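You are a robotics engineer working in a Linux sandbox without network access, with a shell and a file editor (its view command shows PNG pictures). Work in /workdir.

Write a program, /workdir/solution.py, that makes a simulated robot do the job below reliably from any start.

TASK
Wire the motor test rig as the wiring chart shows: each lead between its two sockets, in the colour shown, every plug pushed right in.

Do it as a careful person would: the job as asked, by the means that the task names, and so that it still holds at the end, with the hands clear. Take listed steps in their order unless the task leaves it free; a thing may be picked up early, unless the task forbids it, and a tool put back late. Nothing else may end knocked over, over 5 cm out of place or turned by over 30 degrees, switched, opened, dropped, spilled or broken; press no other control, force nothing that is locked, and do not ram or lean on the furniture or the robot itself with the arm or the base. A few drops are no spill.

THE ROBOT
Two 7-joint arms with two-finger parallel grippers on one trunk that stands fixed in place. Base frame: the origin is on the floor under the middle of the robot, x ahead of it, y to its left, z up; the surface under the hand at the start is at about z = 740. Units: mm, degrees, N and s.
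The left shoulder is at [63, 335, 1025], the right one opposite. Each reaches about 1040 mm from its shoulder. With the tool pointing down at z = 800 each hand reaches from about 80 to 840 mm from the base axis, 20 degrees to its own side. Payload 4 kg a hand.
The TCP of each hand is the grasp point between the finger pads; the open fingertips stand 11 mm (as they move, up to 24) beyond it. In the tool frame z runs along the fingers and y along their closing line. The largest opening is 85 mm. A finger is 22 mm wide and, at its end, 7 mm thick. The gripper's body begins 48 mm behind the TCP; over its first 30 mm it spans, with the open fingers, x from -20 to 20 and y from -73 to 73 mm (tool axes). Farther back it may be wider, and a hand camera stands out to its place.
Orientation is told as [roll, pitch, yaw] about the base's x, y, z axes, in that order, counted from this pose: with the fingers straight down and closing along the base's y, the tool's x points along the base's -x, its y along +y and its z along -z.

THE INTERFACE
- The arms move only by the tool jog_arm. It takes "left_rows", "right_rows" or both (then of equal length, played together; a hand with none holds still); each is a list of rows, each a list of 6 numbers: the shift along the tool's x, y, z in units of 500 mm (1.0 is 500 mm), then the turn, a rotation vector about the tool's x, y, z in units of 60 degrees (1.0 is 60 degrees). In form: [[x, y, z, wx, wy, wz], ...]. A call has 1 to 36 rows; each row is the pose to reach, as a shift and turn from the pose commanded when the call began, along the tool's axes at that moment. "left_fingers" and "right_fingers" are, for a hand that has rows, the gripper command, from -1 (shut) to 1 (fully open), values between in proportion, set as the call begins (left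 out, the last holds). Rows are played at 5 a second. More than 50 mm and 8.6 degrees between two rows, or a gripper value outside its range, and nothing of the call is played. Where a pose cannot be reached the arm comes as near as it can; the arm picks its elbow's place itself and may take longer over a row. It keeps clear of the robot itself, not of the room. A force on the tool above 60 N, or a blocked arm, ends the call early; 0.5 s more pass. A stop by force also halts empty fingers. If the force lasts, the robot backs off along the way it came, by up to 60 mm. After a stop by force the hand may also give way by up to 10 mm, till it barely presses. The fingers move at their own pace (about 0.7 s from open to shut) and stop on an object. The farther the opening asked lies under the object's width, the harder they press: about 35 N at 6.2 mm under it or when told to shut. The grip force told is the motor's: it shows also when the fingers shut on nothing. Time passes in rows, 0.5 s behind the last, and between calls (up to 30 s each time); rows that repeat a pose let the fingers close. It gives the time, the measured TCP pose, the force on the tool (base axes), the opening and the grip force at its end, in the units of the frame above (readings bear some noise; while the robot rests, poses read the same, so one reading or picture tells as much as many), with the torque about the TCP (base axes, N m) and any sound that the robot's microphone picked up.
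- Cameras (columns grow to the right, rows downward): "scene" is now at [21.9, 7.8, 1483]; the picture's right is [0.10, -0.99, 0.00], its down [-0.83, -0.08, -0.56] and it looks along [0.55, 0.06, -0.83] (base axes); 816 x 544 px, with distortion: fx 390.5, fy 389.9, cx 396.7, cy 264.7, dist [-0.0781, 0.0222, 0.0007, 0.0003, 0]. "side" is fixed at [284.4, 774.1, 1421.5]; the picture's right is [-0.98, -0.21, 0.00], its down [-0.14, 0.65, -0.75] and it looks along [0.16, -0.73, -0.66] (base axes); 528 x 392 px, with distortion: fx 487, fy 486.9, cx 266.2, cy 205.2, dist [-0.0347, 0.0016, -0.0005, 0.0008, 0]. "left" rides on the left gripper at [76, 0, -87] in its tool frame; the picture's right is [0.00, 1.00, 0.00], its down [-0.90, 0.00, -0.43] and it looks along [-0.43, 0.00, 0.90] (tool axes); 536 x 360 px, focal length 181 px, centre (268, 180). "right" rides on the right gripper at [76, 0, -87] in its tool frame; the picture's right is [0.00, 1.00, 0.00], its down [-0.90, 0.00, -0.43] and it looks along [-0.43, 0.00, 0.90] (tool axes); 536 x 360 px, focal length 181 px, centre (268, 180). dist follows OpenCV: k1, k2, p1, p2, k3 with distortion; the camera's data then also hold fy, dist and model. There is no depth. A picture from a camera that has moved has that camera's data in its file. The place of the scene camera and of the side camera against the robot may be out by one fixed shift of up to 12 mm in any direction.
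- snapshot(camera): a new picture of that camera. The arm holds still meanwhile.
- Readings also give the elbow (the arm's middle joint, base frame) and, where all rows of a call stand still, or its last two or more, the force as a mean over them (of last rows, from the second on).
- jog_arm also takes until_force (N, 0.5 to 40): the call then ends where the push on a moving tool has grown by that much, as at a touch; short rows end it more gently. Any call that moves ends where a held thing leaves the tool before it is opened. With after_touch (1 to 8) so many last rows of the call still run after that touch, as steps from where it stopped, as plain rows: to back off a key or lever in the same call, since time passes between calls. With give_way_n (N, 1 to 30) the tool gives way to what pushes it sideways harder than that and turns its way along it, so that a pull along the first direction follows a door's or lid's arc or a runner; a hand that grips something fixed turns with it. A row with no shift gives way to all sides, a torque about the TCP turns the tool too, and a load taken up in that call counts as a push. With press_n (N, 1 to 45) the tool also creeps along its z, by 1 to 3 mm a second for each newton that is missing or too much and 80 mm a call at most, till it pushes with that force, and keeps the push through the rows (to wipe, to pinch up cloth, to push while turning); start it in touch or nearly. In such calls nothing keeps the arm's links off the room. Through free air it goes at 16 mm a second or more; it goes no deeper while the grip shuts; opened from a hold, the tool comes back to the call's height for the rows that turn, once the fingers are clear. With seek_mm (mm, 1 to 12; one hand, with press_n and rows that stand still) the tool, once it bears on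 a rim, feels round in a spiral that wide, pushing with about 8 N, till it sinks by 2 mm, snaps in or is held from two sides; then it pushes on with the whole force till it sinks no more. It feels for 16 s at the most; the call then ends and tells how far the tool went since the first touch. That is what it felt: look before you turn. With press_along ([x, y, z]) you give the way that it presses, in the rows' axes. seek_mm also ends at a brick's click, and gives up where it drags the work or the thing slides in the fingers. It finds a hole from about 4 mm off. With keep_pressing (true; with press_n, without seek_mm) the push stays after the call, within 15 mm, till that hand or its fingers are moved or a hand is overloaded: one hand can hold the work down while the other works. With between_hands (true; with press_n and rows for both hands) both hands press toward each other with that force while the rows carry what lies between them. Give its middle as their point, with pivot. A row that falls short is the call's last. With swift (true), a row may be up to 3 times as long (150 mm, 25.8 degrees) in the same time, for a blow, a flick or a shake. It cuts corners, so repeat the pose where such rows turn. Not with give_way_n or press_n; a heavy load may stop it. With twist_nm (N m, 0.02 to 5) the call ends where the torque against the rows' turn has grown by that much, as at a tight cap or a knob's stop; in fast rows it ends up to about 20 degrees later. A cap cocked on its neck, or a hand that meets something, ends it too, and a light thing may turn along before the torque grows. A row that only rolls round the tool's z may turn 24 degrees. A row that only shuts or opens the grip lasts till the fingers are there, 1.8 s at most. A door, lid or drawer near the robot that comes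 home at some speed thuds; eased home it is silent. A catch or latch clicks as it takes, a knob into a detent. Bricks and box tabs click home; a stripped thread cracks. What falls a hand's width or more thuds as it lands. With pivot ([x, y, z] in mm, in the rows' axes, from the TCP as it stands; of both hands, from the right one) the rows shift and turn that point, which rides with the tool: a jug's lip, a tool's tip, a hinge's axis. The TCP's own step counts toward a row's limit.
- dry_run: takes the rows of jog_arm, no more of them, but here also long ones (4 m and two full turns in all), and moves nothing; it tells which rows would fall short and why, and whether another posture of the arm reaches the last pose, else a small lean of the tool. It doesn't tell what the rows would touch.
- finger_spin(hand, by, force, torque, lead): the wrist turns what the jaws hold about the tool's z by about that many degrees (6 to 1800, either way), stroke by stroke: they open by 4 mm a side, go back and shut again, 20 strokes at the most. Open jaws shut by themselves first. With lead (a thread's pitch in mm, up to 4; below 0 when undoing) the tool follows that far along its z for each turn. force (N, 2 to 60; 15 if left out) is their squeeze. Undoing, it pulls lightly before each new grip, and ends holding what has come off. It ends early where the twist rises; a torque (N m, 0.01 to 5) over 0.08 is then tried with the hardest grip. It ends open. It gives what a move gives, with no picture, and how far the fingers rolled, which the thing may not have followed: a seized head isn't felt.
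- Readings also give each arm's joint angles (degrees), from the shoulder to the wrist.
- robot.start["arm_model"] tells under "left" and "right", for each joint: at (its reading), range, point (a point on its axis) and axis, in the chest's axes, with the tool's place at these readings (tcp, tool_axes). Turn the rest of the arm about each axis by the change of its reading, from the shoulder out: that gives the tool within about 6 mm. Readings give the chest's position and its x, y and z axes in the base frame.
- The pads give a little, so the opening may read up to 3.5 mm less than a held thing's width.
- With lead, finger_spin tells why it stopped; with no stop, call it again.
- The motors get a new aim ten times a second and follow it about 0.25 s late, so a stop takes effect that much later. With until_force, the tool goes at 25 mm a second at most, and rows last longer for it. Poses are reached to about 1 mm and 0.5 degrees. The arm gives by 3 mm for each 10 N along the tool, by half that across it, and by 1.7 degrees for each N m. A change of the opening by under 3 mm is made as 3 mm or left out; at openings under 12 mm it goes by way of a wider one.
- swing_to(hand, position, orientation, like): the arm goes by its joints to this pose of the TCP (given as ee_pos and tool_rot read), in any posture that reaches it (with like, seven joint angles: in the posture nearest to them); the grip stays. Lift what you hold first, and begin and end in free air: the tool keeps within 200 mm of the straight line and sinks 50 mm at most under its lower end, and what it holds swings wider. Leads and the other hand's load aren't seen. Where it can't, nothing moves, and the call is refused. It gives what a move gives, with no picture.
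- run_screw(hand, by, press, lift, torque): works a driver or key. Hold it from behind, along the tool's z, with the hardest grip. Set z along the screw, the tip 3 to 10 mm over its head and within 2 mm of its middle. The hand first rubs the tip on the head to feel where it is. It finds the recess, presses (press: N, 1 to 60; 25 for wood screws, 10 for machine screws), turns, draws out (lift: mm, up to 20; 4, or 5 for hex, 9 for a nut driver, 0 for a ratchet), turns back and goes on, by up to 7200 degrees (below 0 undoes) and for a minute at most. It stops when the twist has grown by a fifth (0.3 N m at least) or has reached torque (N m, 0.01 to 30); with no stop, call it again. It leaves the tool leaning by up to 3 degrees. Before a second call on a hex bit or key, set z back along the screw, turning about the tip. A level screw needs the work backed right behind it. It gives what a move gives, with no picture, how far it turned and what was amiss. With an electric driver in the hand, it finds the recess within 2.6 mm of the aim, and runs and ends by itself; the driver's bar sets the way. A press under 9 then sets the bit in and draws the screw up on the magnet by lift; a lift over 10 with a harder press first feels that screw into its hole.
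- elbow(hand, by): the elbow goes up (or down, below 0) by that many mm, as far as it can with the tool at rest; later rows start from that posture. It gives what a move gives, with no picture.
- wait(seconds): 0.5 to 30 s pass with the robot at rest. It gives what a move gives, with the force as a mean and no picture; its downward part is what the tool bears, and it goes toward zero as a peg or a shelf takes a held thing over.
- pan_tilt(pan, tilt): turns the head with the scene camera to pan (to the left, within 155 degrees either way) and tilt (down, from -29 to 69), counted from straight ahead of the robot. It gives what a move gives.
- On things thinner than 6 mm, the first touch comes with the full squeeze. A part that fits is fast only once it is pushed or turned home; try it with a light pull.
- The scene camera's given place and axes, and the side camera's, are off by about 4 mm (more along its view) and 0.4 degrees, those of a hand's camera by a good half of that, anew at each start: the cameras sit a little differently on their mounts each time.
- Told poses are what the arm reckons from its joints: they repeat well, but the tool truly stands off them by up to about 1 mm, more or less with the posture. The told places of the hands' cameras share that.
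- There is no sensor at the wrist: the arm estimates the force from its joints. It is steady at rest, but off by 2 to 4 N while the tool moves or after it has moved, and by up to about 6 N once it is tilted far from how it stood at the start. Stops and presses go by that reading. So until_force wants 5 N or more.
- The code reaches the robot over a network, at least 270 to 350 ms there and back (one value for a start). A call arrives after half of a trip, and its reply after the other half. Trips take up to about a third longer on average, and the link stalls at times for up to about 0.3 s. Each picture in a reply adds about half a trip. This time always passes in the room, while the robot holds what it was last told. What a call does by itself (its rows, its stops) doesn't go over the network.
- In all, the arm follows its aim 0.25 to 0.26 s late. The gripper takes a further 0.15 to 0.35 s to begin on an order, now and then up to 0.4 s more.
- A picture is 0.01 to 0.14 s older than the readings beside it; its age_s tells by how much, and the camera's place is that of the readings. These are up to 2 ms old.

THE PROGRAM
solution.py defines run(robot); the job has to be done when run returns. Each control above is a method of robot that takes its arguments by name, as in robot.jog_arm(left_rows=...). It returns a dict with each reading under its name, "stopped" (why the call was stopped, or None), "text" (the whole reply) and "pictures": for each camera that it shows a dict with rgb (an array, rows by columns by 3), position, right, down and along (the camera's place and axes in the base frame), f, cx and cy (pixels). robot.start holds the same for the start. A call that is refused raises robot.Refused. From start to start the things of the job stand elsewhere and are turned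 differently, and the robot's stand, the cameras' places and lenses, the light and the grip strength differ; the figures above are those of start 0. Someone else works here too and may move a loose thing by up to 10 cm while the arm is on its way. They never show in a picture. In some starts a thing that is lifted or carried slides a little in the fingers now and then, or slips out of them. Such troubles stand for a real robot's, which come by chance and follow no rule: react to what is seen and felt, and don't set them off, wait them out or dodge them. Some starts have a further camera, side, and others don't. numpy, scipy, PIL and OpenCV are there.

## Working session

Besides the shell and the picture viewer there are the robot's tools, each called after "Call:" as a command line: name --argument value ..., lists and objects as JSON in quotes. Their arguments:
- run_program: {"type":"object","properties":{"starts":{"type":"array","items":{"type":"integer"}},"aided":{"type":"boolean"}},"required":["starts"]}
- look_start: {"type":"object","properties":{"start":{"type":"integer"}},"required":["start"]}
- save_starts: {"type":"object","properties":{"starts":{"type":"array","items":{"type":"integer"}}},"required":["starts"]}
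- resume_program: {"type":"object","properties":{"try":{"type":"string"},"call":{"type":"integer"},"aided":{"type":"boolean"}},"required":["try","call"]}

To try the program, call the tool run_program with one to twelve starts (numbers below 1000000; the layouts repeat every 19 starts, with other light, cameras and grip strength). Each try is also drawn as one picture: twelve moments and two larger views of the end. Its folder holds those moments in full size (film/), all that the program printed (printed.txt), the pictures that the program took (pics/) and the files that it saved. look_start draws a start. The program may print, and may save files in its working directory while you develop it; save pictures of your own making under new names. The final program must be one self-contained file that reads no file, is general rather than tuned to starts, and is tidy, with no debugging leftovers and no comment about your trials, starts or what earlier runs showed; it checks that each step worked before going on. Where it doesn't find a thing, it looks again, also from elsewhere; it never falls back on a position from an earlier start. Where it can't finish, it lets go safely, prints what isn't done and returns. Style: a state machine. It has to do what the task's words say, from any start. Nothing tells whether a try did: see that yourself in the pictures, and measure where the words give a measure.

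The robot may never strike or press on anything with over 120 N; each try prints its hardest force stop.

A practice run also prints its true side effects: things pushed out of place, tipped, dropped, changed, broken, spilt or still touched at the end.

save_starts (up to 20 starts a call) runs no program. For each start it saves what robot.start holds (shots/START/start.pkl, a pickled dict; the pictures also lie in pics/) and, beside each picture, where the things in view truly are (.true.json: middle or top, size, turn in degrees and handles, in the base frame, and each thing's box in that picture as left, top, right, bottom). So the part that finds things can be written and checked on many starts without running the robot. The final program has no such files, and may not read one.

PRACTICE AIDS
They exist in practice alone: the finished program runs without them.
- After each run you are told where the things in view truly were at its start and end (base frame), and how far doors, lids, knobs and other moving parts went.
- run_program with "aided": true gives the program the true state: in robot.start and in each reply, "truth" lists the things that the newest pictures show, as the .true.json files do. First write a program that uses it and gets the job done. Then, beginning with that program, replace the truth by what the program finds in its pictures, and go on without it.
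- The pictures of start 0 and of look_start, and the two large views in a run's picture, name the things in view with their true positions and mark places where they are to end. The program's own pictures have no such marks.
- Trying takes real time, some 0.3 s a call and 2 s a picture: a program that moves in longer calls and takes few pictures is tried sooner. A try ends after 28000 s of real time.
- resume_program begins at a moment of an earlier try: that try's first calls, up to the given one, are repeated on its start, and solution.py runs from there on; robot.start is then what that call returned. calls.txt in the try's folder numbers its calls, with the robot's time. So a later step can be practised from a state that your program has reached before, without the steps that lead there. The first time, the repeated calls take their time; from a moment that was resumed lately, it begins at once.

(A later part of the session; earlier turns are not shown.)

```bash
cd /workdir && ls && ls src && wc -l src/* && cat mk.sh && cat src/a_head.py src/b_view.py src/c_board.py
```

```text
an1.py
an2.py
an3.py
an4.py
base.py
common.py
held.pkl
held_data.py
lib.py
log.txt
mk.sh
pics
runs
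shots
solution.py
src
start0
t1.py
t2.py
t3.py
t4.py
t5.py
t6.py
v
a_head.py
b_view.py
c2_chart.py
c_board.py
d2_held.py
d_plugs.py
dev.py
e_hand.py
v1_main.py
v2_main.py
x1.py
   77 src/a_head.py
   85 src/b_view.py
   99 src/c2_chart.py
  118 src/c_board.py
   72 src/d2_held.py
   77 src/d_plugs.py
   28 src/dev.py
  102 src/e_hand.py
   55 src/v1_main.py
   92 src/v2_main.py
   13 src/x1.py
  818 total
#!/bin/bash
cd /workdir/src; P="a_head.py b_view.py c_board.py c2_chart.py d_plugs.py $(ls d2_*.py 2>/dev/null) e_hand.py"
cat $P "$@" > ../solution.py; cat $P $(ls f_*.py g_*.py 2>/dev/null) > ../lib.py
"""Wire the motor test rig as its wiring chart shows.

Lengths are mm, angles degrees, and places are in the robot's base frame unless said otherwise.
"""
import cv2
import numpy as np
from scipy import ndimage
from scipy.optimize import least_squares
from scipy.spatial.transform import Rotation

# The rig's board: sockets as (away from the user, to the left), from the middle of the driver's row.
SOCKETS = {
    "BATTERY -": (92, 100), "BATTERY +": (92, 56), "IN": (92, 6), "OUT": (92, -38), "SIG": (92, -100),
    "GND": (48, 56), "V+": (48, -56), "PWM": (48, -100),
    "A+": (0, 100), "A-": (0, 56), "B+": (0, -56), "B-": (0, -100),
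    "MOTOR 1 +": (-52, 100), "MOTOR 1 -": (-52, 56), "MOTOR 2 +": (-52, -56), "MOTOR 2 -": (-52, -100),
}
# The grey rings round them belong to a print that is a little smaller than the board.
RINGS = {name: 0.985 * np.array(at) + (0.3, 0.0) for name, at in SOCKETS.items()}
DRIVER = (27.0, 0.0)            # middle of the red driver module
RING_RADIUS = 6.9
BOARD_HEIGHT = 35.0
TABLE_GUESS = 740.0

# The chart: how it leans back, and the size and height (along the card) of its drawing of the board.
CHART_LEAN, CHART_SCALE, CHART_RISE = 30.0, 0.995, 107.5

# The racks and the plugs.
RACK_HEIGHT, RACK_PITCH, RACK_SLOTS = 18.0, 40.0, 8
PLUG_RADIUS, BODY_LENGTH, PIN_LENGTH = 6.5, 32.0, 15.0
CORD_HEIGHT = 8.0               # where the cord leaves the body, above its foot
COLOURS = ("yellow", "blue", "green", "red", "black")

# The gripper.
FINGER_REACH = 22.5             # nearly shut fingertips, beyond the TCP
PAD_POINT = 13.5                # where a plug's axis crosses the pads, beyond the TCP
GRIP_HEIGHT = 23.0              # and how far that lies above the foot of its body
GRIP_OPENING = 27.0
WRIST_LENGTH, ARM_REACH = 309.5, 712.0
HAND_CORNERS = np.array([[x, y, z] for x, y, z in ((11, 21, 22), (20, 66, -48), (-20, 66, -48), (100, 25, -80))
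                         for y in (y, -y)], float)

UP = np.array([0.0, 0.0, 1.0])
TOOL_DOWN = np.diag([-1.0, 1.0, -1.0])


def unit(v):
    return np.asarray(v, float) / np.linalg.norm(v, axis=-1, keepdims=True)


def heading(angle):
    """The level unit vector at this angle from the base's x."""
    a = np.radians(angle)
    return np.stack([np.cos(a), np.sin(a), np.zeros_like(a)], -1)


def bearing(v):
    return float(np.degrees(np.arctan2(v[1], v[0])))


def wrap(angle):
    return (angle + 180.0) % 360.0 - 180.0


def turn(axis, angle):
    return Rotation.from_rotvec(np.asarray(axis, float) * angle, degrees=True).as_matrix()


def tool_axes(yaw, pitch=0.0, roll=0.0):
    """The tool's axes as columns. A positive pitch lifts the camera's side away from the table."""
    return Rotation.from_euler("xyz", [roll, pitch, yaw], degrees=True).as_matrix() @ TOOL_DOWN


def ramp(x, low, high):
    return np.clip((x - low) / (high - low), 0.0, 1.0)


# ---------------------------------------------------------------------------------------- pictures

class View:
    """A picture with its camera. `mount` corrects the camera's told place (shift, turn; own axes)."""

    def __init__(self, picture, mount=np.zeros(6), white=None):
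        self.picture = picture
        self.rgb = np.asarray(picture["rgb"], np.float32)
        self.white = white
        self._maps = {}
        self.set_mount(mount)

    def set_mount(self, mount):
        told = np.stack([self.picture[k] for k in ("right", "down", "along")], 1)
        self.position = np.asarray(self.picture["position"], float) + told @ mount[:3]
        self.axes = told @ Rotation.from_rotvec(mount[3:], degrees=True).as_matrix()

    def project(self, points):
        p = self.picture
        d = (np.asarray(points, float) - self.position) @ self.axes
        depth = np.maximum(d[..., 2], 1e-3)
        x, y = np.clip(d[..., 0] / depth, -3, 3), np.clip(d[..., 1] / depth, -3, 3)
        if p.get("dist") is not None:
            k1, k2, p1, p2, k3 = p["dist"]
            r = x * x + y * y
            gain = 1 + k1 * r + k2 * r ** 2 + k3 * r ** 3
            x, y = (x * gain + 2 * p1 * x * y + p2 * (r + 2 * x * x),
                    y * gain + p1 * (r + 2 * y * y) + 2 * p2 * x * y)
        return np.stack([p["f"] * x + p["cx"], p.get("fy", p["f"]) * y + p["cy"]], -1)

    def on_level(self, pixels, z):
        """Where the rays of a hand camera's pixels meet the level z."""
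        p = self.picture
        xy = (np.asarray(pixels, float) - [p["cx"], p["cy"]]) / p["f"]
        rays = np.concatenate([xy, np.ones_like(xy[..., :1])], -1) @ self.axes.T
        return self.position + rays * ((z - self.position[2]) / rays[..., 2:])

    def sees(self, points, margin=2):
        uv = self.project(points)
        size = np.array(self.rgb.shape[1::-1])
        return np.all((uv >= margin) & (uv < size - margin - 1), -1)

    def sample(self, image, points):
        """The image's values at these places; 0 outside the picture."""
        uv = self.project(points)
        coords = [uv[..., 1], uv[..., 0]]
        if image.ndim == 2:
            return ndimage.map_coordinates(image, coords, order=1)
        return np.stack([ndimage.map_coordinates(image[..., k], coords, order=1) for k in range(3)], -1)

    @property
    def grey(self):
        if "grey" not in self._maps:
            self._maps["grey"] = self.rgb.mean(2)
        return self._maps["grey"]

    def likeness(self, colour):
        if colour not in self._maps:
            smooth = cv2.GaussianBlur(self.rgb, (0, 0), 0.6)
            self._maps[colour] = likeness(smooth / self.white, colour).astype(np.float32)
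        return self._maps[colour]


def likeness(rgb, colour):
    """How much each pixel (white is 1, 1, 1) looks like the colour, from 0 to 1."""
    r, g, b = rgb[..., 0], rgb[..., 1], rgb[..., 2]
    top = np.maximum(np.maximum(r, g), b)
    scale = top + 0.04
    if colour == "yellow":
        return ramp((np.minimum(r, g) - b) / scale, 0.22, 0.45)
    if colour == "red":
        return ramp((r - np.maximum(g, b)) / scale, 0.25, 0.5) * ramp(np.abs(g - b) / scale, 0.3, 0.15)
    if colour == "blue":
        return ramp((b - np.maximum(r, g)) / scale, 0.12, 0.3)
    if colour == "green":
        return ramp((g - np.maximum(r, b)) / scale, 0.08, 0.28)
    spread = top - np.minimum(np.minimum(r, g), b)
    return ramp(top, 0.5, 0.28) * ramp(spread, 0.14, 0.07)


def level_grid(x_range, y_range, z, step):
    x, y = np.meshgrid(np.arange(*x_range, step), np.arange(*y_range, step), indexing="ij")
    return np.stack([x, y, np.full_like(x, z, dtype=float)], -1)


# --------------------------------------------------------------------------------------- the board

class Board:
    """The pose of the board's top."""

    def __init__(self, x, y, z, yaw):
        self.origin, self.yaw = np.array([x, y, z], float), float(yaw)

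    @property
    def pose(self):
        return np.r_[self.origin, self.yaw]

    @property
    def table(self):
        return self.origin[2] - BOARD_HEIGHT

    def place(self, local):
        local = np.asarray(local, float)
        return self.origin + local[..., :1] * heading(self.yaw) + local[..., 1:2] * heading(self.yaw + 90)

    def local(self, points):
        d = np.asarray(points, float) - self.origin
        return np.stack([d @ heading(self.yaw), d @ heading(self.yaw + 90), d[..., 2]], -1)

    def socket(self, name):
        return self.place(SOCKETS[name])


def search_board(view, x_range, y_range, z):
    """Match the pattern of sockets and the red driver anywhere in the area. Gives (board, score)."""
    step = 2.0
    grid = level_grid(x_range, y_range, z, step)
    rgb = view.sample(view.rgb, grid).astype(np.float32) + 8
    grey = np.log(rgb.mean(2))
    around = cv2.morphologyEx(cv2.blur(grey, (2, 2)), cv2.MORPH_CLOSE, np.ones((9, 9)), anchor=(4, 4))
    spots = np.clip(around - cv2.blur(grey, (5, 5)), 0, 0.4) / 0.4
    spots = spots - cv2.blur(spots, (13, 13))
    red = cv2.blur(ramp((rgb[..., 0] - rgb[..., 1:].max(2)) / rgb[..., 0], 0.3, 0.5), (19, 19))
    marks = [(spots, at, 1.0) for at in RINGS.values()] + [(red, DRIVER, 5.0)]
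    best = (-np.inf, None)
    for yaw in np.arange(-30, 30.1, 1.5):
        frame, score = Board(0, 0, 0, yaw), 0
        for image, at, weight in marks:
            shift = np.round(frame.place(at)[:2] / step)
            score = score + weight * ndimage.shift(image, -shift, order=0)
        i = np.unravel_index(np.argmax(score), score.shape)
        if score[i] > best[0]:
            best = (score[i], Board(*grid[i], yaw))
    return best[1], float(best[0])


def find_ring(view, guess):
    """The pixel of the middle of the socket ring near the guess, or None if no clean ring is there."""
    spokes = heading(np.arange(0, 360, 10.0))
    design = np.c_[spokes[:, :2], np.ones(len(spokes))]
    middle = np.array(guess, float)
    for reach in (3.6, 2.6, 2.0, 2.0):
        radii = RING_RADIUS + np.arange(-reach, reach + 0.01, 0.25)
        points = middle + spokes[:, None] * radii[None, :, None]
        if not view.sees(points).all():
            return None
        profile = ndimage.gaussian_filter1d(view.sample(view.grey, points), 1.0, axis=1)
        rise = np.diff(profile, axis=1)
        near_peak = np.abs(np.arange(rise.shape[1]) - rise.argmax(1)[:, None]) <= 4
        weight = np.clip(rise - 0.5 * rise.max(1, keepdims=True), 0, None) * near_peak
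        edge = (weight * (radii[1:] + radii[:-1]) / 2).sum(1) / (weight.sum(1) + 1e-9)
        good = np.ones(len(spokes), bool)
        for _ in range(3):
            fit = np.linalg.lstsq(design[good], edge[good], rcond=None)[0]
            error = np.abs(edge - design @ fit)
            good = error < max(0.25, 2.5 * np.median(error))
        middle[:2] += fit[:2]
    contrast = np.median(profile[:, 2] / (profile[:, -1] + 1e-9))
    if (error < 0.4).sum() < 28 or abs(fit[2] - RING_RADIUS) > 0.6 or not 0.4 < contrast < 0.87:
        return None
    return view.project(middle)


def find_rings(view, board):
    found = {name: find_ring(view, board.place(at)) for name, at in RINGS.items()}
    return {name: pixel for name, pixel in found.items() if pixel is not None}


def fit_board(view, rings, board, free_height=False):
    """Move the board so that its sockets fall on the rings that were found."""
    local = np.array([RINGS[name] for name in rings])
    pixels = np.array(list(rings.values()))
    slack = np.array([20.0, 20.0, 20.0 if free_height else 0.4, 1.0])

    def misfit(pose):
        error = view.project(Board(*pose).place(local)) - pixels
        return np.r_[error.ravel() / 0.15, (pose - board.pose) / slack]

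    return Board(*least_squares(misfit, board.pose, loss="soft_l1").x)


def calibrate(views, rings, board):
    """Find how a hand camera sits on its mount, and the board, from views in different attitudes."""
    def misfit(x):
        pose, errors = Board(*x[6:10]), [x[:3] / 3.0, x[3:6] / 0.3, x[10:] / 0.3]
        for view, found, wobble in zip(views, rings, x[10:].reshape(-1, 3)):
            view.set_mount(x[:6])
            if found:
                places = pose.place([RINGS[name] for name in found]) + wobble
                errors.append((view.project(places) - np.array(list(found.values()))).ravel() / 0.12)
        return np.concatenate(errors)

    x = least_squares(misfit, np.r_[np.zeros(6), board.pose, np.zeros(3 * len(views))], loss="soft_l1").x
    misfit(x)
    return x[:6], Board(*x[6:10])


def paper_white(view, board, names):
    """The colour of the board's white print round these sockets."""
    points = np.array([board.socket(name) for name in names])[:, None] + 10 * heading(np.arange(0, 360, 20.0))
    return np.percentile(view.sample(view.rgb, points).reshape(-1, 3), 70, axis=0)
```

```bash
cd /workdir && cat src/c2_chart.py src/d_plugs.py src/d2_held.py
```

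```text
# --------------------------------------------------------------------------------------- the chart

class Chart:
    """The leaning card. Its drawing repeats the board's sockets; x, y lie on the table below its middle."""

    def __init__(self, x, y, z, yaw, lean=CHART_LEAN):
        self.foot, self.yaw, self.lean = np.array([x, y, z], float), float(yaw), float(lean)
        self.slope = np.cos(np.radians(lean)) * UP + np.sin(np.radians(lean)) * heading(yaw)

    def place(self, local):
        local = np.asarray(local, float) * CHART_SCALE
        return self.foot + (local[..., :1] + CHART_RISE) * self.slope + local[..., 1:2] * heading(self.yaw + 90)

    def clearance(self, points):
        """How far the points lie in front of the card."""
        return (np.asarray(points, float) - self.foot) @ np.cross(self.slope, heading(self.yaw + 90))


def ink_dots(view, chart, local, step):
    """A map of dot-sized marks on the card."""
    paper = view.sample(view.rgb.min(2), chart.place(local)).astype(np.float32) + 5
    size = int(22 / step) | 1
    ink = 1 - paper / cv2.morphologyEx(paper, cv2.MORPH_CLOSE, np.ones((size, size)))
    size = int(7 / step) | 1
    return cv2.morphologyEx(np.clip(ink, 0, 0.65), cv2.MORPH_OPEN, np.ones((size, size))) / 0.65


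def search_chart(view, board):
    """Find the chart behind the board. None unless every dot of its drawing shows."""
    step, dots = 2.5, np.array(list(SOCKETS.values()))
    local = level_grid((-200, 260), (-450, 450), 0, step)[..., :2]
    best = (-np.inf,)
    for behind in range(140, 420, 45):
        for yaw in range(-32, 33, 4):
            chart = Chart(board.origin[0] + behind, board.origin[1], board.table, yaw)
            ink = cv2.blur(ink_dots(view, chart, local, step), (3, 3))
            score = sum(ndimage.shift(ink, -np.round(dot / step), order=0) for dot in dots)
            i = np.unravel_index(np.argmax(score), score.shape)
            if score[i] > best[0]:
                best = (score[i], chart, local[i])
    _, chart, shift = best
    patch = level_grid((-20, 20.1), (-20, 20.1), 0, 1.0)[..., :2]
    middles = []
    for dot in dots + shift:
        weight = ink_dots(view, chart, dot + patch, 1.0) ** 2 * (np.linalg.norm(patch, axis=-1) < 10)
        if weight.sum() < 35:
            return None
        middles.append(dot + (weight[..., None] * patch).sum((0, 1)) / weight.sum())
    pixels = view.project(chart.place(middles))

    def misfit(x):
        error = view.project(Chart(x[0], x[1], board.table, x[2], x[3]).place(dots)) - pixels
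        return np.r_[error.ravel(), (x[3] - CHART_LEAN) / 2]

    fit = least_squares(misfit, [*chart.foot[:2], chart.yaw, CHART_LEAN], loss="soft_l1")
    return Chart(*fit.x[:2], board.table, *fit.x[2:]) if np.abs(fit.fun).max() < 2.0 else None


def read_chart(view, chart):
    """The drawn wires as (colour, socket, socket), or None unless all sockets pair up clearly."""
    corner = np.array([-100.0, -140.0])
    card = view.sample(view.rgb, chart.place(corner + level_grid((0, 240), (0, 280), 0, 1.0)[..., :2]))
    card = card / cv2.blur(cv2.morphologyEx(cv2.blur(card, (3, 3)), cv2.MORPH_CLOSE, np.ones((25, 25))), (15, 15))

    def print_at(local):
        coords = np.moveaxis(local - corner, -1, 0)
        return np.stack([ndimage.map_coordinates(card[..., k], coords, order=1) for k in range(3)], -1)

    core = level_grid((-2, 2.1), (-2, 2.1), 0, 2.0)[..., :2].reshape(-1, 2)
    shade, colour_of = {}, {}
    for name, dot in SOCKETS.items():
        shade[name] = print_at(dot + core).mean(0)
        match = [likeness(shade[name], colour) for colour in COLOURS]
        if max(match) < 0.4:
            return None
        colour_of[name] = COLOURS[int(np.argmax(match))]

    def line_strength(a, b):
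        """How well some gently bowed line of their colour joins two dots."""
        start, span = np.array(SOCKETS[a]), np.subtract(SOCKETS[b], SOCKETS[a])
        length, across = np.linalg.norm(span), unit([-span[1], span[0]])
        t = np.linspace(9 / length, 1 - 9 / length, 24)[:, None]
        bows = np.linspace(-0.2, 0.2, 33)[:, None, None] * length * 4 * t * (1 - t) * across
        ink = 1 - print_at(start + t * span + bows)
        tint = 1 - shade[a]
        amount = ink @ tint / (tint @ tint) - np.linalg.norm(np.cross(ink, unit(tint)), axis=-1)
        return np.percentile(amount, 30, axis=1).max()

    names = list(SOCKETS)
    pairs = [(line_strength(a, b), a, b) for i, a in enumerate(names) for b in names[:i]
             if colour_of[a] == colour_of[b]]
    wires, free = [], set(names)
    for strength, a, b in sorted(pairs, reverse=True):
        if strength > 0.2 and {a, b} <= free:
            wires.append((colour_of[a], a, b))
            free -= {a, b}
    return None if free else wires


# --------------------------------------------------------------------------------------- the plugs

def outline(view, foot, axis, grow):
    """Points round a plug's body as the view sees it, `grow` outside its edge.

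    `foot` is the middle of the body's end at the pin and `axis` points from there to its top.
    """
    foot = np.asarray(foot, float)[..., None, :]
    axis = np.asarray(axis, float)[..., None, :]
    sight = unit(foot + axis * BODY_LENGTH / 2 - view.position)
    side = unit(np.cross(sight, axis) + 1e-9)
    ahead = np.cross(axis, side)
    lengthwise = np.cross(side, sight)
    towards_top = np.sign((lengthwise * axis).sum(-1, keepdims=True) + 1e-9)
    facing = np.sign((ahead * lengthwise).sum(-1, keepdims=True) + 1e-9) * towards_top
    arc = np.radians(np.linspace(-75, 75, 7))[:, None]
    rim = PLUG_RADIUS * (np.sin(arc) * side + np.cos(arc) * ahead * facing)
    rim = rim + grow * (np.sin(arc) * side + np.cos(arc) * lengthwise * towards_top)
    flank = foot + axis * np.linspace(2, BODY_LENGTH - 2, 6)[:, None]
    edge = (PLUG_RADIUS + grow) * side
    return np.concatenate([foot - rim, foot + axis * BODY_LENGTH + rim, flank + edge, flank - edge], -2)


def plug_score(view, colour, foot, axis=UP, band=1.5):
    """How well a plug of the colour in this pose matches the picture, up to 1."""
    image = view.likeness(colour)
    inside = view.sample(image, outline(view, foot, axis, -band))
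    core = view.sample(image, outline(view, foot, axis, -4.5))
    outside = view.sample(image, outline(view, foot, axis, band))
    return 0.6 * inside.mean(-1) + 0.4 * core.mean(-1) - outside.mean(-1)


def fit_standing(views, colour, guess, reach=4.0):
    """The foot of the upright plug near the guess, and its score."""
    best = np.array(guess, float)
    for span, step in ((reach, 1.0), (1.0, 0.2)):
        feet = best + level_grid((-span, span + 0.01), (-span, span + 0.01), 0, step).reshape(-1, 3)
        score = np.mean([plug_score(view, colour, feet) for view in views], 0)
        weight = np.clip(score - score.max() + 0.02, 0, None)
        best = feet[np.argmax(score)] if step == 1.0 else weight @ feet / weight.sum()
    return best, float(score.max())


def find_rack(views, board, side):
    """Find the row of plugs on one side of the board: its slots, and each pair's colour and score."""
    step = 2.5
    x, y = board.origin[:2]
    grid = level_grid((x - 270, x + 290), sorted((y + side * 125, y + side * 290)), board.table + RACK_HEIGHT, step)
    maps = np.array([np.mean([plug_score(view, colour, grid, band=2.5) for view in views], 0) for colour in COLOURS])
    best = (-np.inf,)
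    for yaw in np.arange(-15, 15.1, 0.5):
        offsets = np.arange(RACK_SLOTS)[:, None] * RACK_PITCH * heading(yaw)
        slots = np.array([ndimage.shift(maps, np.r_[0, -np.round(o[:2] / step)], order=0) for o in offsets])
        pairs = (slots[::2] + slots[1::2]) / 2
        total = pairs.max(1).sum(0)
        i, j = np.unravel_index(np.argmax(total), total.shape)
        if total[i, j] > best[0]:
            best = (total[i, j], grid[i, j] + offsets, pairs[:, :, i, j])
    colours = [COLOURS[k] for k in best[2].argmax(1)]
    fits = [fit_standing(views, colours[k // 2], slot) for k, slot in enumerate(best[1])]
    feet, scores = np.array([f[0] for f in fits]), np.array([f[1] for f in fits])
    index = np.arange(RACK_SLOTS)
    line = np.polyfit(index, feet, 1, w=np.clip(scores - 0.25, 0.01, None))
    return line[1] + index[:, None] * line[0], colours, scores


def cord_bearing(view, colour, foot):
    """The way the cord leaves an upright plug, or None if it doesn't show."""
    angles = np.arange(0.0, 360.0, 5.0)
    rays = foot + CORD_HEIGHT * UP + heading(angles)[:, None] * np.arange(9.0, 24.0, 2.0)[:, None]
    aside = 4.5 * heading(angles + 90)[:, None]
    image = view.likeness(colour)
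    ridge = view.sample(image, rays) - np.maximum(view.sample(image, rays + aside), view.sample(image, rays - aside))
    score = np.clip(ridge, 0, None).mean(1)
    return float(angles[np.argmax(score)]) if score.max() > 0.25 else None


class Hold:
    """How a plug sits between the pads, in the tool's frame: the foot of its body, and its lean about y."""

    def __init__(self, foot, lean):
        self.foot, self.lean = np.array(foot, float), float(lean)
        self.across, _, along = turn((0, 1, 0), lean).T
        self.axis = -along
        self.tip = self.foot - PIN_LENGTH * self.axis

    def slid(self, across, sideways, along, lean):
        """The hold after a turn about the middle of the pads and a shift."""
        turned = Hold(self.foot, self.lean + lean)
        shift = across * turned.across + [0, sideways, 0] - along * turned.axis
        return Hold(self.foot + GRIP_HEIGHT * (self.axis - turned.axis) + shift, turned.lean)

    def rim(self, view, pose, length, angles):
        """Pixels of the body's rim, this far above its foot; angle 0 is the camera's side."""
        angles = np.radians(angles)[:, None]
        ring = PLUG_RADIUS * (np.cos(angles) * self.across + np.sin(angles) * [0, 1, 0])
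        return view.project(pose[0] + (self.foot + length * self.axis + ring) @ pose[1].T)


def see_body_ends(view, colour, pose, hold):
    """How far the held plug's foot and top show from where the hold puts them: (column, two rows), or None."""
    def at(image, pixels):
        return ndimage.map_coordinates(image, [pixels[..., 1], pixels[..., 0]], order=1, mode="nearest")

    tones = np.sqrt(cv2.GaussianBlur(view.rgb, (0, 0), 0.5) / view.white)
    match = view.likeness(colour)
    columns, rows = np.arange(-4, 4.1, 0.25), np.arange(-26, 26.1, 0.25)
    shifts = np.stack(np.meshgrid(columns, rows, indexing="ij"), -1)[:, :, None]

    def edge(length, angles, full):
        pixels = hold.rim(view, pose, length, angles)
        tangent = unit(hold.rim(view, pose, length, angles + 1) - pixels)
        normal = tangent[:, ::-1] * [1, -1]
        step = [at(tones[..., k], pixels + shifts + normal) - at(tones[..., k], pixels + shifts - normal)
                for k in range(3)]
        strength = np.linalg.norm(step, axis=0)
        return (strength / (strength + full)).mean(-1)

    near = np.linspace(-70, 70, 11)
    inside = hold.rim(view, pose, 0, near[3:-3]) + shifts
    foot = edge(0, near, 0.3) * (0.3 + at(match, inside + [0, 3]).mean(-1) - 0.7 * at(match, inside - [0, 3]).mean(-1))
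    top = edge(BODY_LENGTH, near + 180, 0.1) + edge(BODY_LENGTH, near, 0.1)
    top *= 0.2 + 0.5 * at(match, hold.rim(view, pose, BODY_LENGTH - 5, near[3:-3]) + shifts).mean(-1)
    top -= 0.3 * at(match, hold.rim(view, pose, BODY_LENGTH, near[3:-3] + 180) + shifts + [0, 3]).mean(-1)
    total = foot[:, :, None] + top[:, None, :] - 0.008 * np.abs(rows[:, None] - rows) - 0.004 * np.abs(rows[:, None])
    i, j, k = np.unravel_index(np.argmax(total), total.shape)
    return np.array([columns[i], rows[j], rows[k]]) if foot[i, j] > 0.2 else None


def measure_hold(view, colour, pose, hold, depth=None):
    """The hold as the picture shows it, or None. `depth`, if felt, is how far the tip lies below the TCP."""
    def marks(hold):
        foot = hold.rim(view, pose, 0, np.array([-35.0, 35.0])).mean(0)
        return np.r_[foot, hold.rim(view, pose, BODY_LENGTH, np.array([0.0, 180.0]))[:, 1].mean()]

    def misfit(change, slack):
        new = hold.slid(*change)
        felt = 0.0 if depth is None else (pose[1][2] @ new.tip + depth) / 0.7
        return np.r_[(marks(new) - seen) / 0.6, felt, change / slack]

    shifts = see_body_ends(view, colour, pose, hold)
    if shifts is None:
        return None
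    seen = marks(hold) + shifts
    still, slid = (least_squares(misfit, np.zeros(4), args=(np.array(slack),))
                   for slack in ((1.5, 3.0, 0.5, 1.0), (1.5, 3.0, 4.0, 15.0)))
    return hold.slid(*(still.x if still.cost < slid.cost + 4 else slid.x))
```

```bash
cd /workdir && cat src/e_hand.py src/v2_main.py; cat dev.py src/dev.py 2>/dev/null; cat common.py; cat t5.py t6.py
```

```text
# ---------------------------------------------------------------------------------------- the arms

class Hand:
    """One arm with its gripper and camera."""

    def __init__(self, robot, name):
        self.robot, self.name = robot, name
        self.side = 1 if name == "left" else -1
        self.shoulder = np.array([63.0, 335.0 * self.side, 1025.0])
        self.mount, self.white = np.zeros(6), None
        self.reply = robot.start
        self.settle()

    @property
    def position(self):
        return np.array(self.reply[self.name + "_ee_pos"], float)

    @property
    def axes(self):
        roll, pitch, yaw = self.reply[self.name + "_tool_rot"]
        return tool_axes(yaw, pitch, roll)

    @property
    def opening(self):
        return self.reply[self.name + "_opening"]

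    def settle(self):
        """Take the measured pose as the commanded one, as the robot does after a stop."""
        self.aim = (self.position, self.axes)

    def wound(self, place, yaw):
        """How far the last joint is wound up with this yaw: it is at its ends near 0 and 360."""
        return (self.side * (yaw - bearing(place - self.shoulder))) % 360

    def stretch(self, place, axes):
        """How far the wrist would be beyond easy reach."""
        return np.linalg.norm(place - WRIST_LENGTH * axes[:, 2] - self.shoulder) - ARM_REACH

    def within_reach(self, place, axes):
        """The place, drawn toward the shoulder as far as needed."""
        place = np.array(place, float)
        while self.stretch(place, axes) > 0:
            place[:2] -= 5 * unit((place - WRIST_LENGTH * axes[:, 2] - self.shoulder)[:2])
        return place

    def row_to(self, place, axes):
        origin, frame = self.aim
        angle = Rotation.from_matrix(frame.T @ axes).as_rotvec(degrees=True)
        return [float(v) for v in np.r_[frame.T @ (place - origin) / 500, angle / 60]]

    def jog(self, poses, opening=None, **options):
        """Play the poses as the rows of one call. True if the tool got to the last."""
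        if opening is not None:
            options[self.name + "_fingers"] = float(np.clip(opening / 42.5 - 1, -1, 1))
        options[self.name + "_rows"] = [self.row_to(*pose) for pose in poses]
        self.reply = self.robot.jog_arm(**options)
        self.aim = poses[-1]
        arrived = not self.reply["stopped"] and "out of reach" not in self.reply["text"]
        if not arrived or "press_n" in options:
            self.settle()
        return arrived

    def move(self, *goals, step=35.0, **options):
        """Go in straight lines through the goals, each a place or (place, axes)."""
        poses, (p0, r0) = [], self.aim
        for goal in goals:
            p1, r1 = goal if isinstance(goal, tuple) else (goal, r0)
            swing = Rotation.from_matrix(r0.T @ r1).as_rotvec(degrees=True)
            count = int(np.ceil(max(np.linalg.norm(p1 - p0) / step, np.linalg.norm(swing) / 7.5, 1e-6)))
            poses += [(p0 + (p1 - p0) * k / count, r0 @ turn(swing, k / count)) for k in range(1, count + 1)]
            p0, r0 = poses[-1]
        return all(self.jog(poses[k:k + 22], **options) for k in range(0, len(poses), 22))

    def route(self, place, axes, height):
        """Goals that lead to the pose at no less than this height, round the way the last joint allows."""
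        start, now = self.aim
        angles = [Rotation.from_matrix(r @ TOOL_DOWN).as_euler("xyz", degrees=True) for r in (now, axes)]
        winding = 180 - self.reply[self.name + "_joint angles"][6]
        winding += wrap(self.wound(start, angles[0][2]) - winding)
        angles[0][2] = bearing(start - self.shoulder) + self.side * winding
        angles[1][2] = bearing(place - self.shoulder) + self.side * self.wound(place, angles[1][2])
        ends = [np.r_[p[:2], max(p[2], height)] for p in (start, place)]
        legs = int(abs(angles[1][2] - angles[0][2]) // 60) + 1
        goals = []
        for share in np.linspace(0, 1, legs + 1):
            roll, pitch, yaw = angles[0] + share * (angles[1] - angles[0])
            goals.append((ends[0] + share * (ends[1] - ends[0]), tool_axes(yaw, pitch, roll)))
        return goals + [(np.array(place, float), axes)]

    def grip(self, opening):
        self.jog([self.aim], opening)

    def press(self, force, **options):
        self.jog([self.aim] * 2, press_n=force, press_along=[float(v) for v in -self.aim[1][2]], **options)

    def heard(self, sound):
        return any(line.startswith("heard") and sound in line for line in self.reply["text"].splitlines())

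    def look(self):
        return View(self.robot.snapshot(camera=self.name)["pictures"][self.name], self.mount, self.white)


class Plug:
    def __init__(s, hand, colour, foot, socket, second):
        s.hand, s.colour, s.foot, s.socket, s.second = hand, colour, foot, socket, second

def locate(view,board):
    x,y,z=board.origin
    b,s=search_board(view,(x-190,x+170),(y-180,y+180),z)
    rings=find_rings(view,b)
    if len(rings)>=3:
        b=fit_board(view,rings,b,True); rings=find_rings(view,b)
    return b,rings

def grip_place(foot, axes):
    return foot + GRIP_HEIGHT * UP - PAD_POINT * axes[:, 2]

def plan(h, chart, foot, socket, spin):
    best=None
    for pitch in range(0,-31,-3):
        for yaw in range(-20,111,5):
            for slack in (0,-10,10,-20,20):
                yg, yi = h.side*yaw, h.side*(yaw+slack)+spin
                cost=0.5*abs(pitch)+0.3*abs(slack)+0.02*abs(h.side*yi-60)
                for f,y in ((foot,yg),(socket,yi)):
                    R=tool_axes(y,pitch); p=grip_place(f,R)
                    w=h.wound(p,y)
                    cost+=3*max(0,35-w,w-140)+2*max(0,h.stretch(np.r_[p[:2],socket[2]+95],R))
                    cost+=3*max(0,14-chart.clearance(p+HAND_CORNERS@R.T).min())
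                if best is None or cost<best[0]: best=(cost,yg,yi,pitch)
    return best

def park(h):
    h.move(*h.route(np.array([350,h.side*480.,1030]),tool_axes(h.side*80),1000))

def run(robot):
    hands={n:Hand(robot,n) for n in ('left','right')}
    for h in hands.values(): park(h)
    scene=View(robot.snapshot(camera='scene')['pictures']['scene'])
    board,s=search_board(scene,(200,950),(-500,500),775)
    chart=search_chart(scene,board); wires=read_chart(scene,chart); print(wires, chart.foot, chart.yaw)
    for h in hands.values():
        sd=h.side; c=board.origin; views=[]; rings=[]
        for off,yaw,pitch,roll in [((20,175,130),90,0,0),((40,120,130),30,0,0),((10,30,90),45,20,0),((30,40,80),70,0,20)]:
            R=tool_axes(sd*yaw,pitch,sd*roll); p=h.within_reach(c+np.multiply(off,[1,sd,1]),R)
            h.move(*h.route(p,R,c[2]+(150 if not views else 80))); v=h.look(); b,r=locate(v,board); views.append(v); rings.append(r); print(b.pose.round(1),len(r))
        h.mount,board=calibrate(views,rings,b); print('mount',h.mount.round(2),board.pose.round(2))
        h.white=paper_white(views[1],board,rings[1]); print(h.white)
        for v in views: v.white=h.white
        slots,colours,scores=find_rack(views[:1],board,sd); print(slots.round(1),colours,scores.round(2))
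        top=board.origin[2]
        for k in range(8):
            col=colours[k//2]
            if min(scores[k//2*2:k//2*2+2])<0.3: print('skip',k); continue
            w=[w for w in wires if w[0]==col and SOCKETS[w[1]][1]*sd>0][0]
            ss=sorted(w[1:],key=lambda n:(round(SOCKETS[n][0]),-sd*SOCKETS[n][1])); name=ss[k%2]
            print('=====',h.name,k,col,name)
            sock=board.socket(name); want=board.yaw+sd*115
            cost,yg,yi,pitch=plan(h,chart,slots[k],sock,sd*(0 if k%2 else 25))
            Rg=tool_axes(yg,pitch)
            h.move(*h.route(grip_place(slots[k],Rg)+[0,0,45]+15*heading(yg),Rg,top+75),opening=GRIP_OPENING)
            v=h.look(); foot,s=fit_standing([v],col,slots[k]); cb=cord_bearing(v,col,foot); print('plug',foot.round(2),(foot-slots[k]).round(2),round(s,2),'cord',cb)
            if s<0.4: print('MISSING'); continue
            spin=float(np.clip(wrap(want-cb),-45,45)) if cb is not None else sd*(0 if k%2 else 25)
            cost,yg,yi,pitch=plan(h,chart,foot,sock,spin); print('plan',round(cost,1),yg,round(yi),pitch)
            Rg=tool_axes(yg,pitch); g=grip_place(foot,Rg)
            h.move((g+[0,0,28],Rg),g,step=15)
            h.grip(0)
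            tip=h.axes.T@(foot-[0,0,PIN_LENGTH]-h.position); print('tip',tip.round(2)); tip[1]=0
            Ri=tool_axes(yi,pitch); over=sock-Ri@tip
            if not h.move(h.aim[0]+[0,0,25],np.r_[h.aim[0][:2],over[2]+44],(over+[0,0,44],Ri),step=20) or h.opening<8:
                print('LOST'); h.look(); h.move(h.aim[0]+[0,0,60],opening=60); h.look(); continue
            v=h.look()
            r=find_rings(v,board); b2=fit_board(v,r,board) if len(r)>=2 else board; print('board',len(r),name in r,(b2.pose-board.pose).round(2)); 
            over=b2.socket(name)-Ri@tip
            h.move(over+[0,0,4],step=12); v=h.look()
            r=find_rings(v,b2); b2=fit_board(v,r,b2) if len(r)>=2 else b2; print('board',len(r),(b2.pose-board.pose).round(2)); 
            over=b2.socket(name)-h.axes@tip; err=over-h.position; print('err',err.round(2))
            goal=h.aim[0]+err
            h.move(goal+[0,0,2],goal-[0,0,8],step=2,until_force=6)
            print('touch',(h.position-over).round(2))
            h.press(24,seek_mm=4); snap=h.heard('snap')
            print('RESULT',name,snap,(h.position-over).round(2),(h.axes.T@(h.position-over)).round(2))
            if not snap:
                h.look(); h.press(27); snap=h.heard('snap')
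                print('AGAIN',name,snap,(h.position-over).round(2)); h.look()
            h.grip(GRIP_OPENING); h.move(h.aim[0]+[0,0,50])
            if not snap:
                h.look(); R=tool_axes(yi,pitch); p=b2.socket(name)+[0,0,32]-FINGER_REACH*R[:,2]
                h.move(p+[0,0,20],opening=0); h.grip(0); h.move(p-[0,0,3],step=3,until_force=6); print('top touch',(h.position-p).round(2))
                h.press(28); print('TOP',name,h.heard('snap'),(h.position-p).round(2)); h.move(p+[0,0,35]); h.look()
        R=tool_axes(sd*90); h.move(*h.route(h.within_reach(c+[0,sd*175,130],R),R,top+100)); h.look()
        park(h)
    robot.snapshot(camera='scene')


_out=open('log.txt','w')
_print=print
def print(*a):
    _print(*a,file=_out,flush=True)
    if a and isinstance(a[0],str) and a[0].startswith(('!','Not done','Done')): _print(*a)
class _Rec:
    def __init__(s,robot):
        s._r=robot; s.start=robot.start; s.Refused=robot.Refused; s.log=[('start',{},robot.start)]
    def __getattr__(s,n):
        f=getattr(s._r,n)
        def g(**k):
            r=f(**k); s.log.append((n,k,r))
            if n=='jog_arm':
                h='left' if 'left_rows' in k else 'right'
                x=[l for l in r['text'].split('\n') if not l.startswith(('left_','right_','chest','head','t:','left joints','right joints'))]
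                print('  #%d'%(len(s.log)-1),r['t'],h[0],r[h+'_ee_pos'],r[h+'_tool_rot'],'F',r[h+'_wrist_force'],'o',r[h+'_opening'],'j7',round(r[h+'_joint angles'][6]),{a[-7:]:round(b,2) for a,b in k.items() if 'rows' not in a and 'along' not in a} or '',' | '.join(l.replace('the left tool ','').replace('the right tool ','').replace(' hand)',')').replace('since the first touch','').replace('stopped in ','')[:60] for l in x))
            else: print('  #%d'%(len(s.log)-1),n,*k.values())
            return r
        return g
_run=run
def run(robot):
    import pickle
    np.set_printoptions(suppress=True,precision=2,linewidth=200)
    r=_Rec(robot)
    try: _run(r)
    finally: pickle.dump(r.log,open('log.pkl','wb'))
import pickle, json, numpy as np, cv2
def load(i): return pickle.load(open(f'/workdir/shots/{i}/start.pkl','rb'))
def truth(i):
    out={}
    for c in ('scene','left','right','side'):
        try: t=json.load(open(f'/workdir/shots/{i}/pics/000_{c}.true.json'))['things']
        except Exception: continue
        for x in t: out[(x['name'],tuple(x['centre']))]=x
    return list(out.values())
def project(p,P):
    P=np.asarray(P,float); d=P-np.asarray(p['position'])
    z=d@np.asarray(p['along']); x=d@np.asarray(p['right'])/z; y=d@np.asarray(p['down'])/z
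    if 'dist' in p:
        k1,k2,p1,p2,k3=p['dist']; r=x*x+y*y; g=1+k1*r+k2*r*r+k3*r**3
        x,y=x*g+2*p1*x*y+p2*(r+2*x*x), y*g+p1*(r+2*y*y)+2*p2*x*y
    return np.stack([p['f']*x+p['cx'],p.get('fy',p['f'])*y+p['cy']],-1)
def warp(p,o,u,v,w,h):
    a,b=np.meshgrid(np.arange(w),np.arange(h))
    P=np.asarray(o)+a[...,None]*np.asarray(u)+b[...,None]*np.asarray(v)
    m=project(p,P).astype(np.float32)
    return cv2.remap(np.ascontiguousarray(p['rgb']),m[...,0],m[...,1],cv2.INTER_CUBIC)
import glob
def runlog(r): return pickle.load(open(glob.glob(f'/workdir/runs/{r}/log.pkl')[0],'rb'))
def pic(L,i): return list(L[i][2]['pictures'].values())[0]
def sheet(ims,cols,name='a'):
    h=max(i.shape[0] for i in ims); w=max(i.shape[1] for i in ims)
    ims=[np.pad(i,((0,h-i.shape[0]),(0,w-i.shape[1]),(0,0))) for i in ims]
    while len(ims)%cols: ims.append(ims[0]*0)
    cv2.imwrite(f'/workdir/v/{name}.png',np.vstack([np.hstack(ims[k:k+cols]) for k in range(0,len(ims),cols)])[...,::-1])
def crop(L,i,box=(148,110,388,270),z=2,label=None):
    a=pic(L,i)['rgb']
    if box: a=a[box[1]:box[3],box[0]:box[2]]
    a=np.clip(a*min(1.8,235/np.percentile(a,99)),0,255).astype(np.uint8)
    a=cv2.resize(a,None,fx=z,fy=z,interpolation=cv2.INTER_CUBIC); cv2.putText(a,str(label or i),(4,16),0,.55,(0,255,255),2); return a
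def snaps(L): return [i for i,l in enumerate(L) if l[0]=='snapshot']
from common import *
from lib import *
import time
np.set_printoptions(suppress=True,precision=1,linewidth=200)
D=pickle.load(open('held.pkl','rb')); res={c:[] for c in COLOURS}; t=time.time(); out=[]
for d in D:
    v=View(d['pic'],d['mount'],d['white']); x,z,lean=d['hold']; hd=Hold((x,0,z),lean); col=d['col']
    e=see_body_ends(v,col,d['pose'],hd); n=measure_hold(v,col,d['pose'],hd)
    if e is None: print(d['r'],d['i'],col,'None'); continue
    res[col].append(np.r_[e,(n.tip-hd.tip),n.lean-lean])
    if abs(n.lean-lean)>2.5 or abs(n.tip[2]-hd.tip[2])>1.5: out.append((d['r'][9:],d['i'],col,res[col][-1],d['tilt']))
print((time.time()-t)/len(D),len(D),len(out))
for o in out[:25]: print(*o)
for c in res: a=np.array(res[c]); print(c,len(a),np.nanmedian(a,0),np.nanpercentile(a,84,0)-np.nanmedian(a,0))
from common import *
from lib import *
D=pickle.load(open('held.pkl','rb'))
ims=[]
for r,i in [(10,17),(10,161),(11,75),(11,146),(12,61),(14,151),(3,53),(3,65),(4,242),(6,248),(7,41),(9,30),(8,17),(9,108)]:
    d=[d for d in D if d['r']==f'006_start{r}' and d['i']==i][0]
    v=View(d['pic'],d['mount'],d['white']); hd=Hold(*d['hold']); p,R=d['pose']
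    a=np.clip(v.rgb[165:255,248:288]/d['white'],0,1)**0.6*255; a=cv2.resize(a.astype(np.uint8),None,fx=5.5,fy=5.5,interpolation=cv2.INTER_CUBIC)
    for u in v.project(outline(v,p+R@hd.foot,R@hd.axis,0)): cv2.circle(a,tuple(((u-[248,165]+.5)*5.5).astype(int).tolist()),1,(0,255,255),-1)
    cv2.putText(a,f'{r}/{i}',(4,16),0,.55,(0,255,255),2); ims.append(a)
sheet(ims,7)
```

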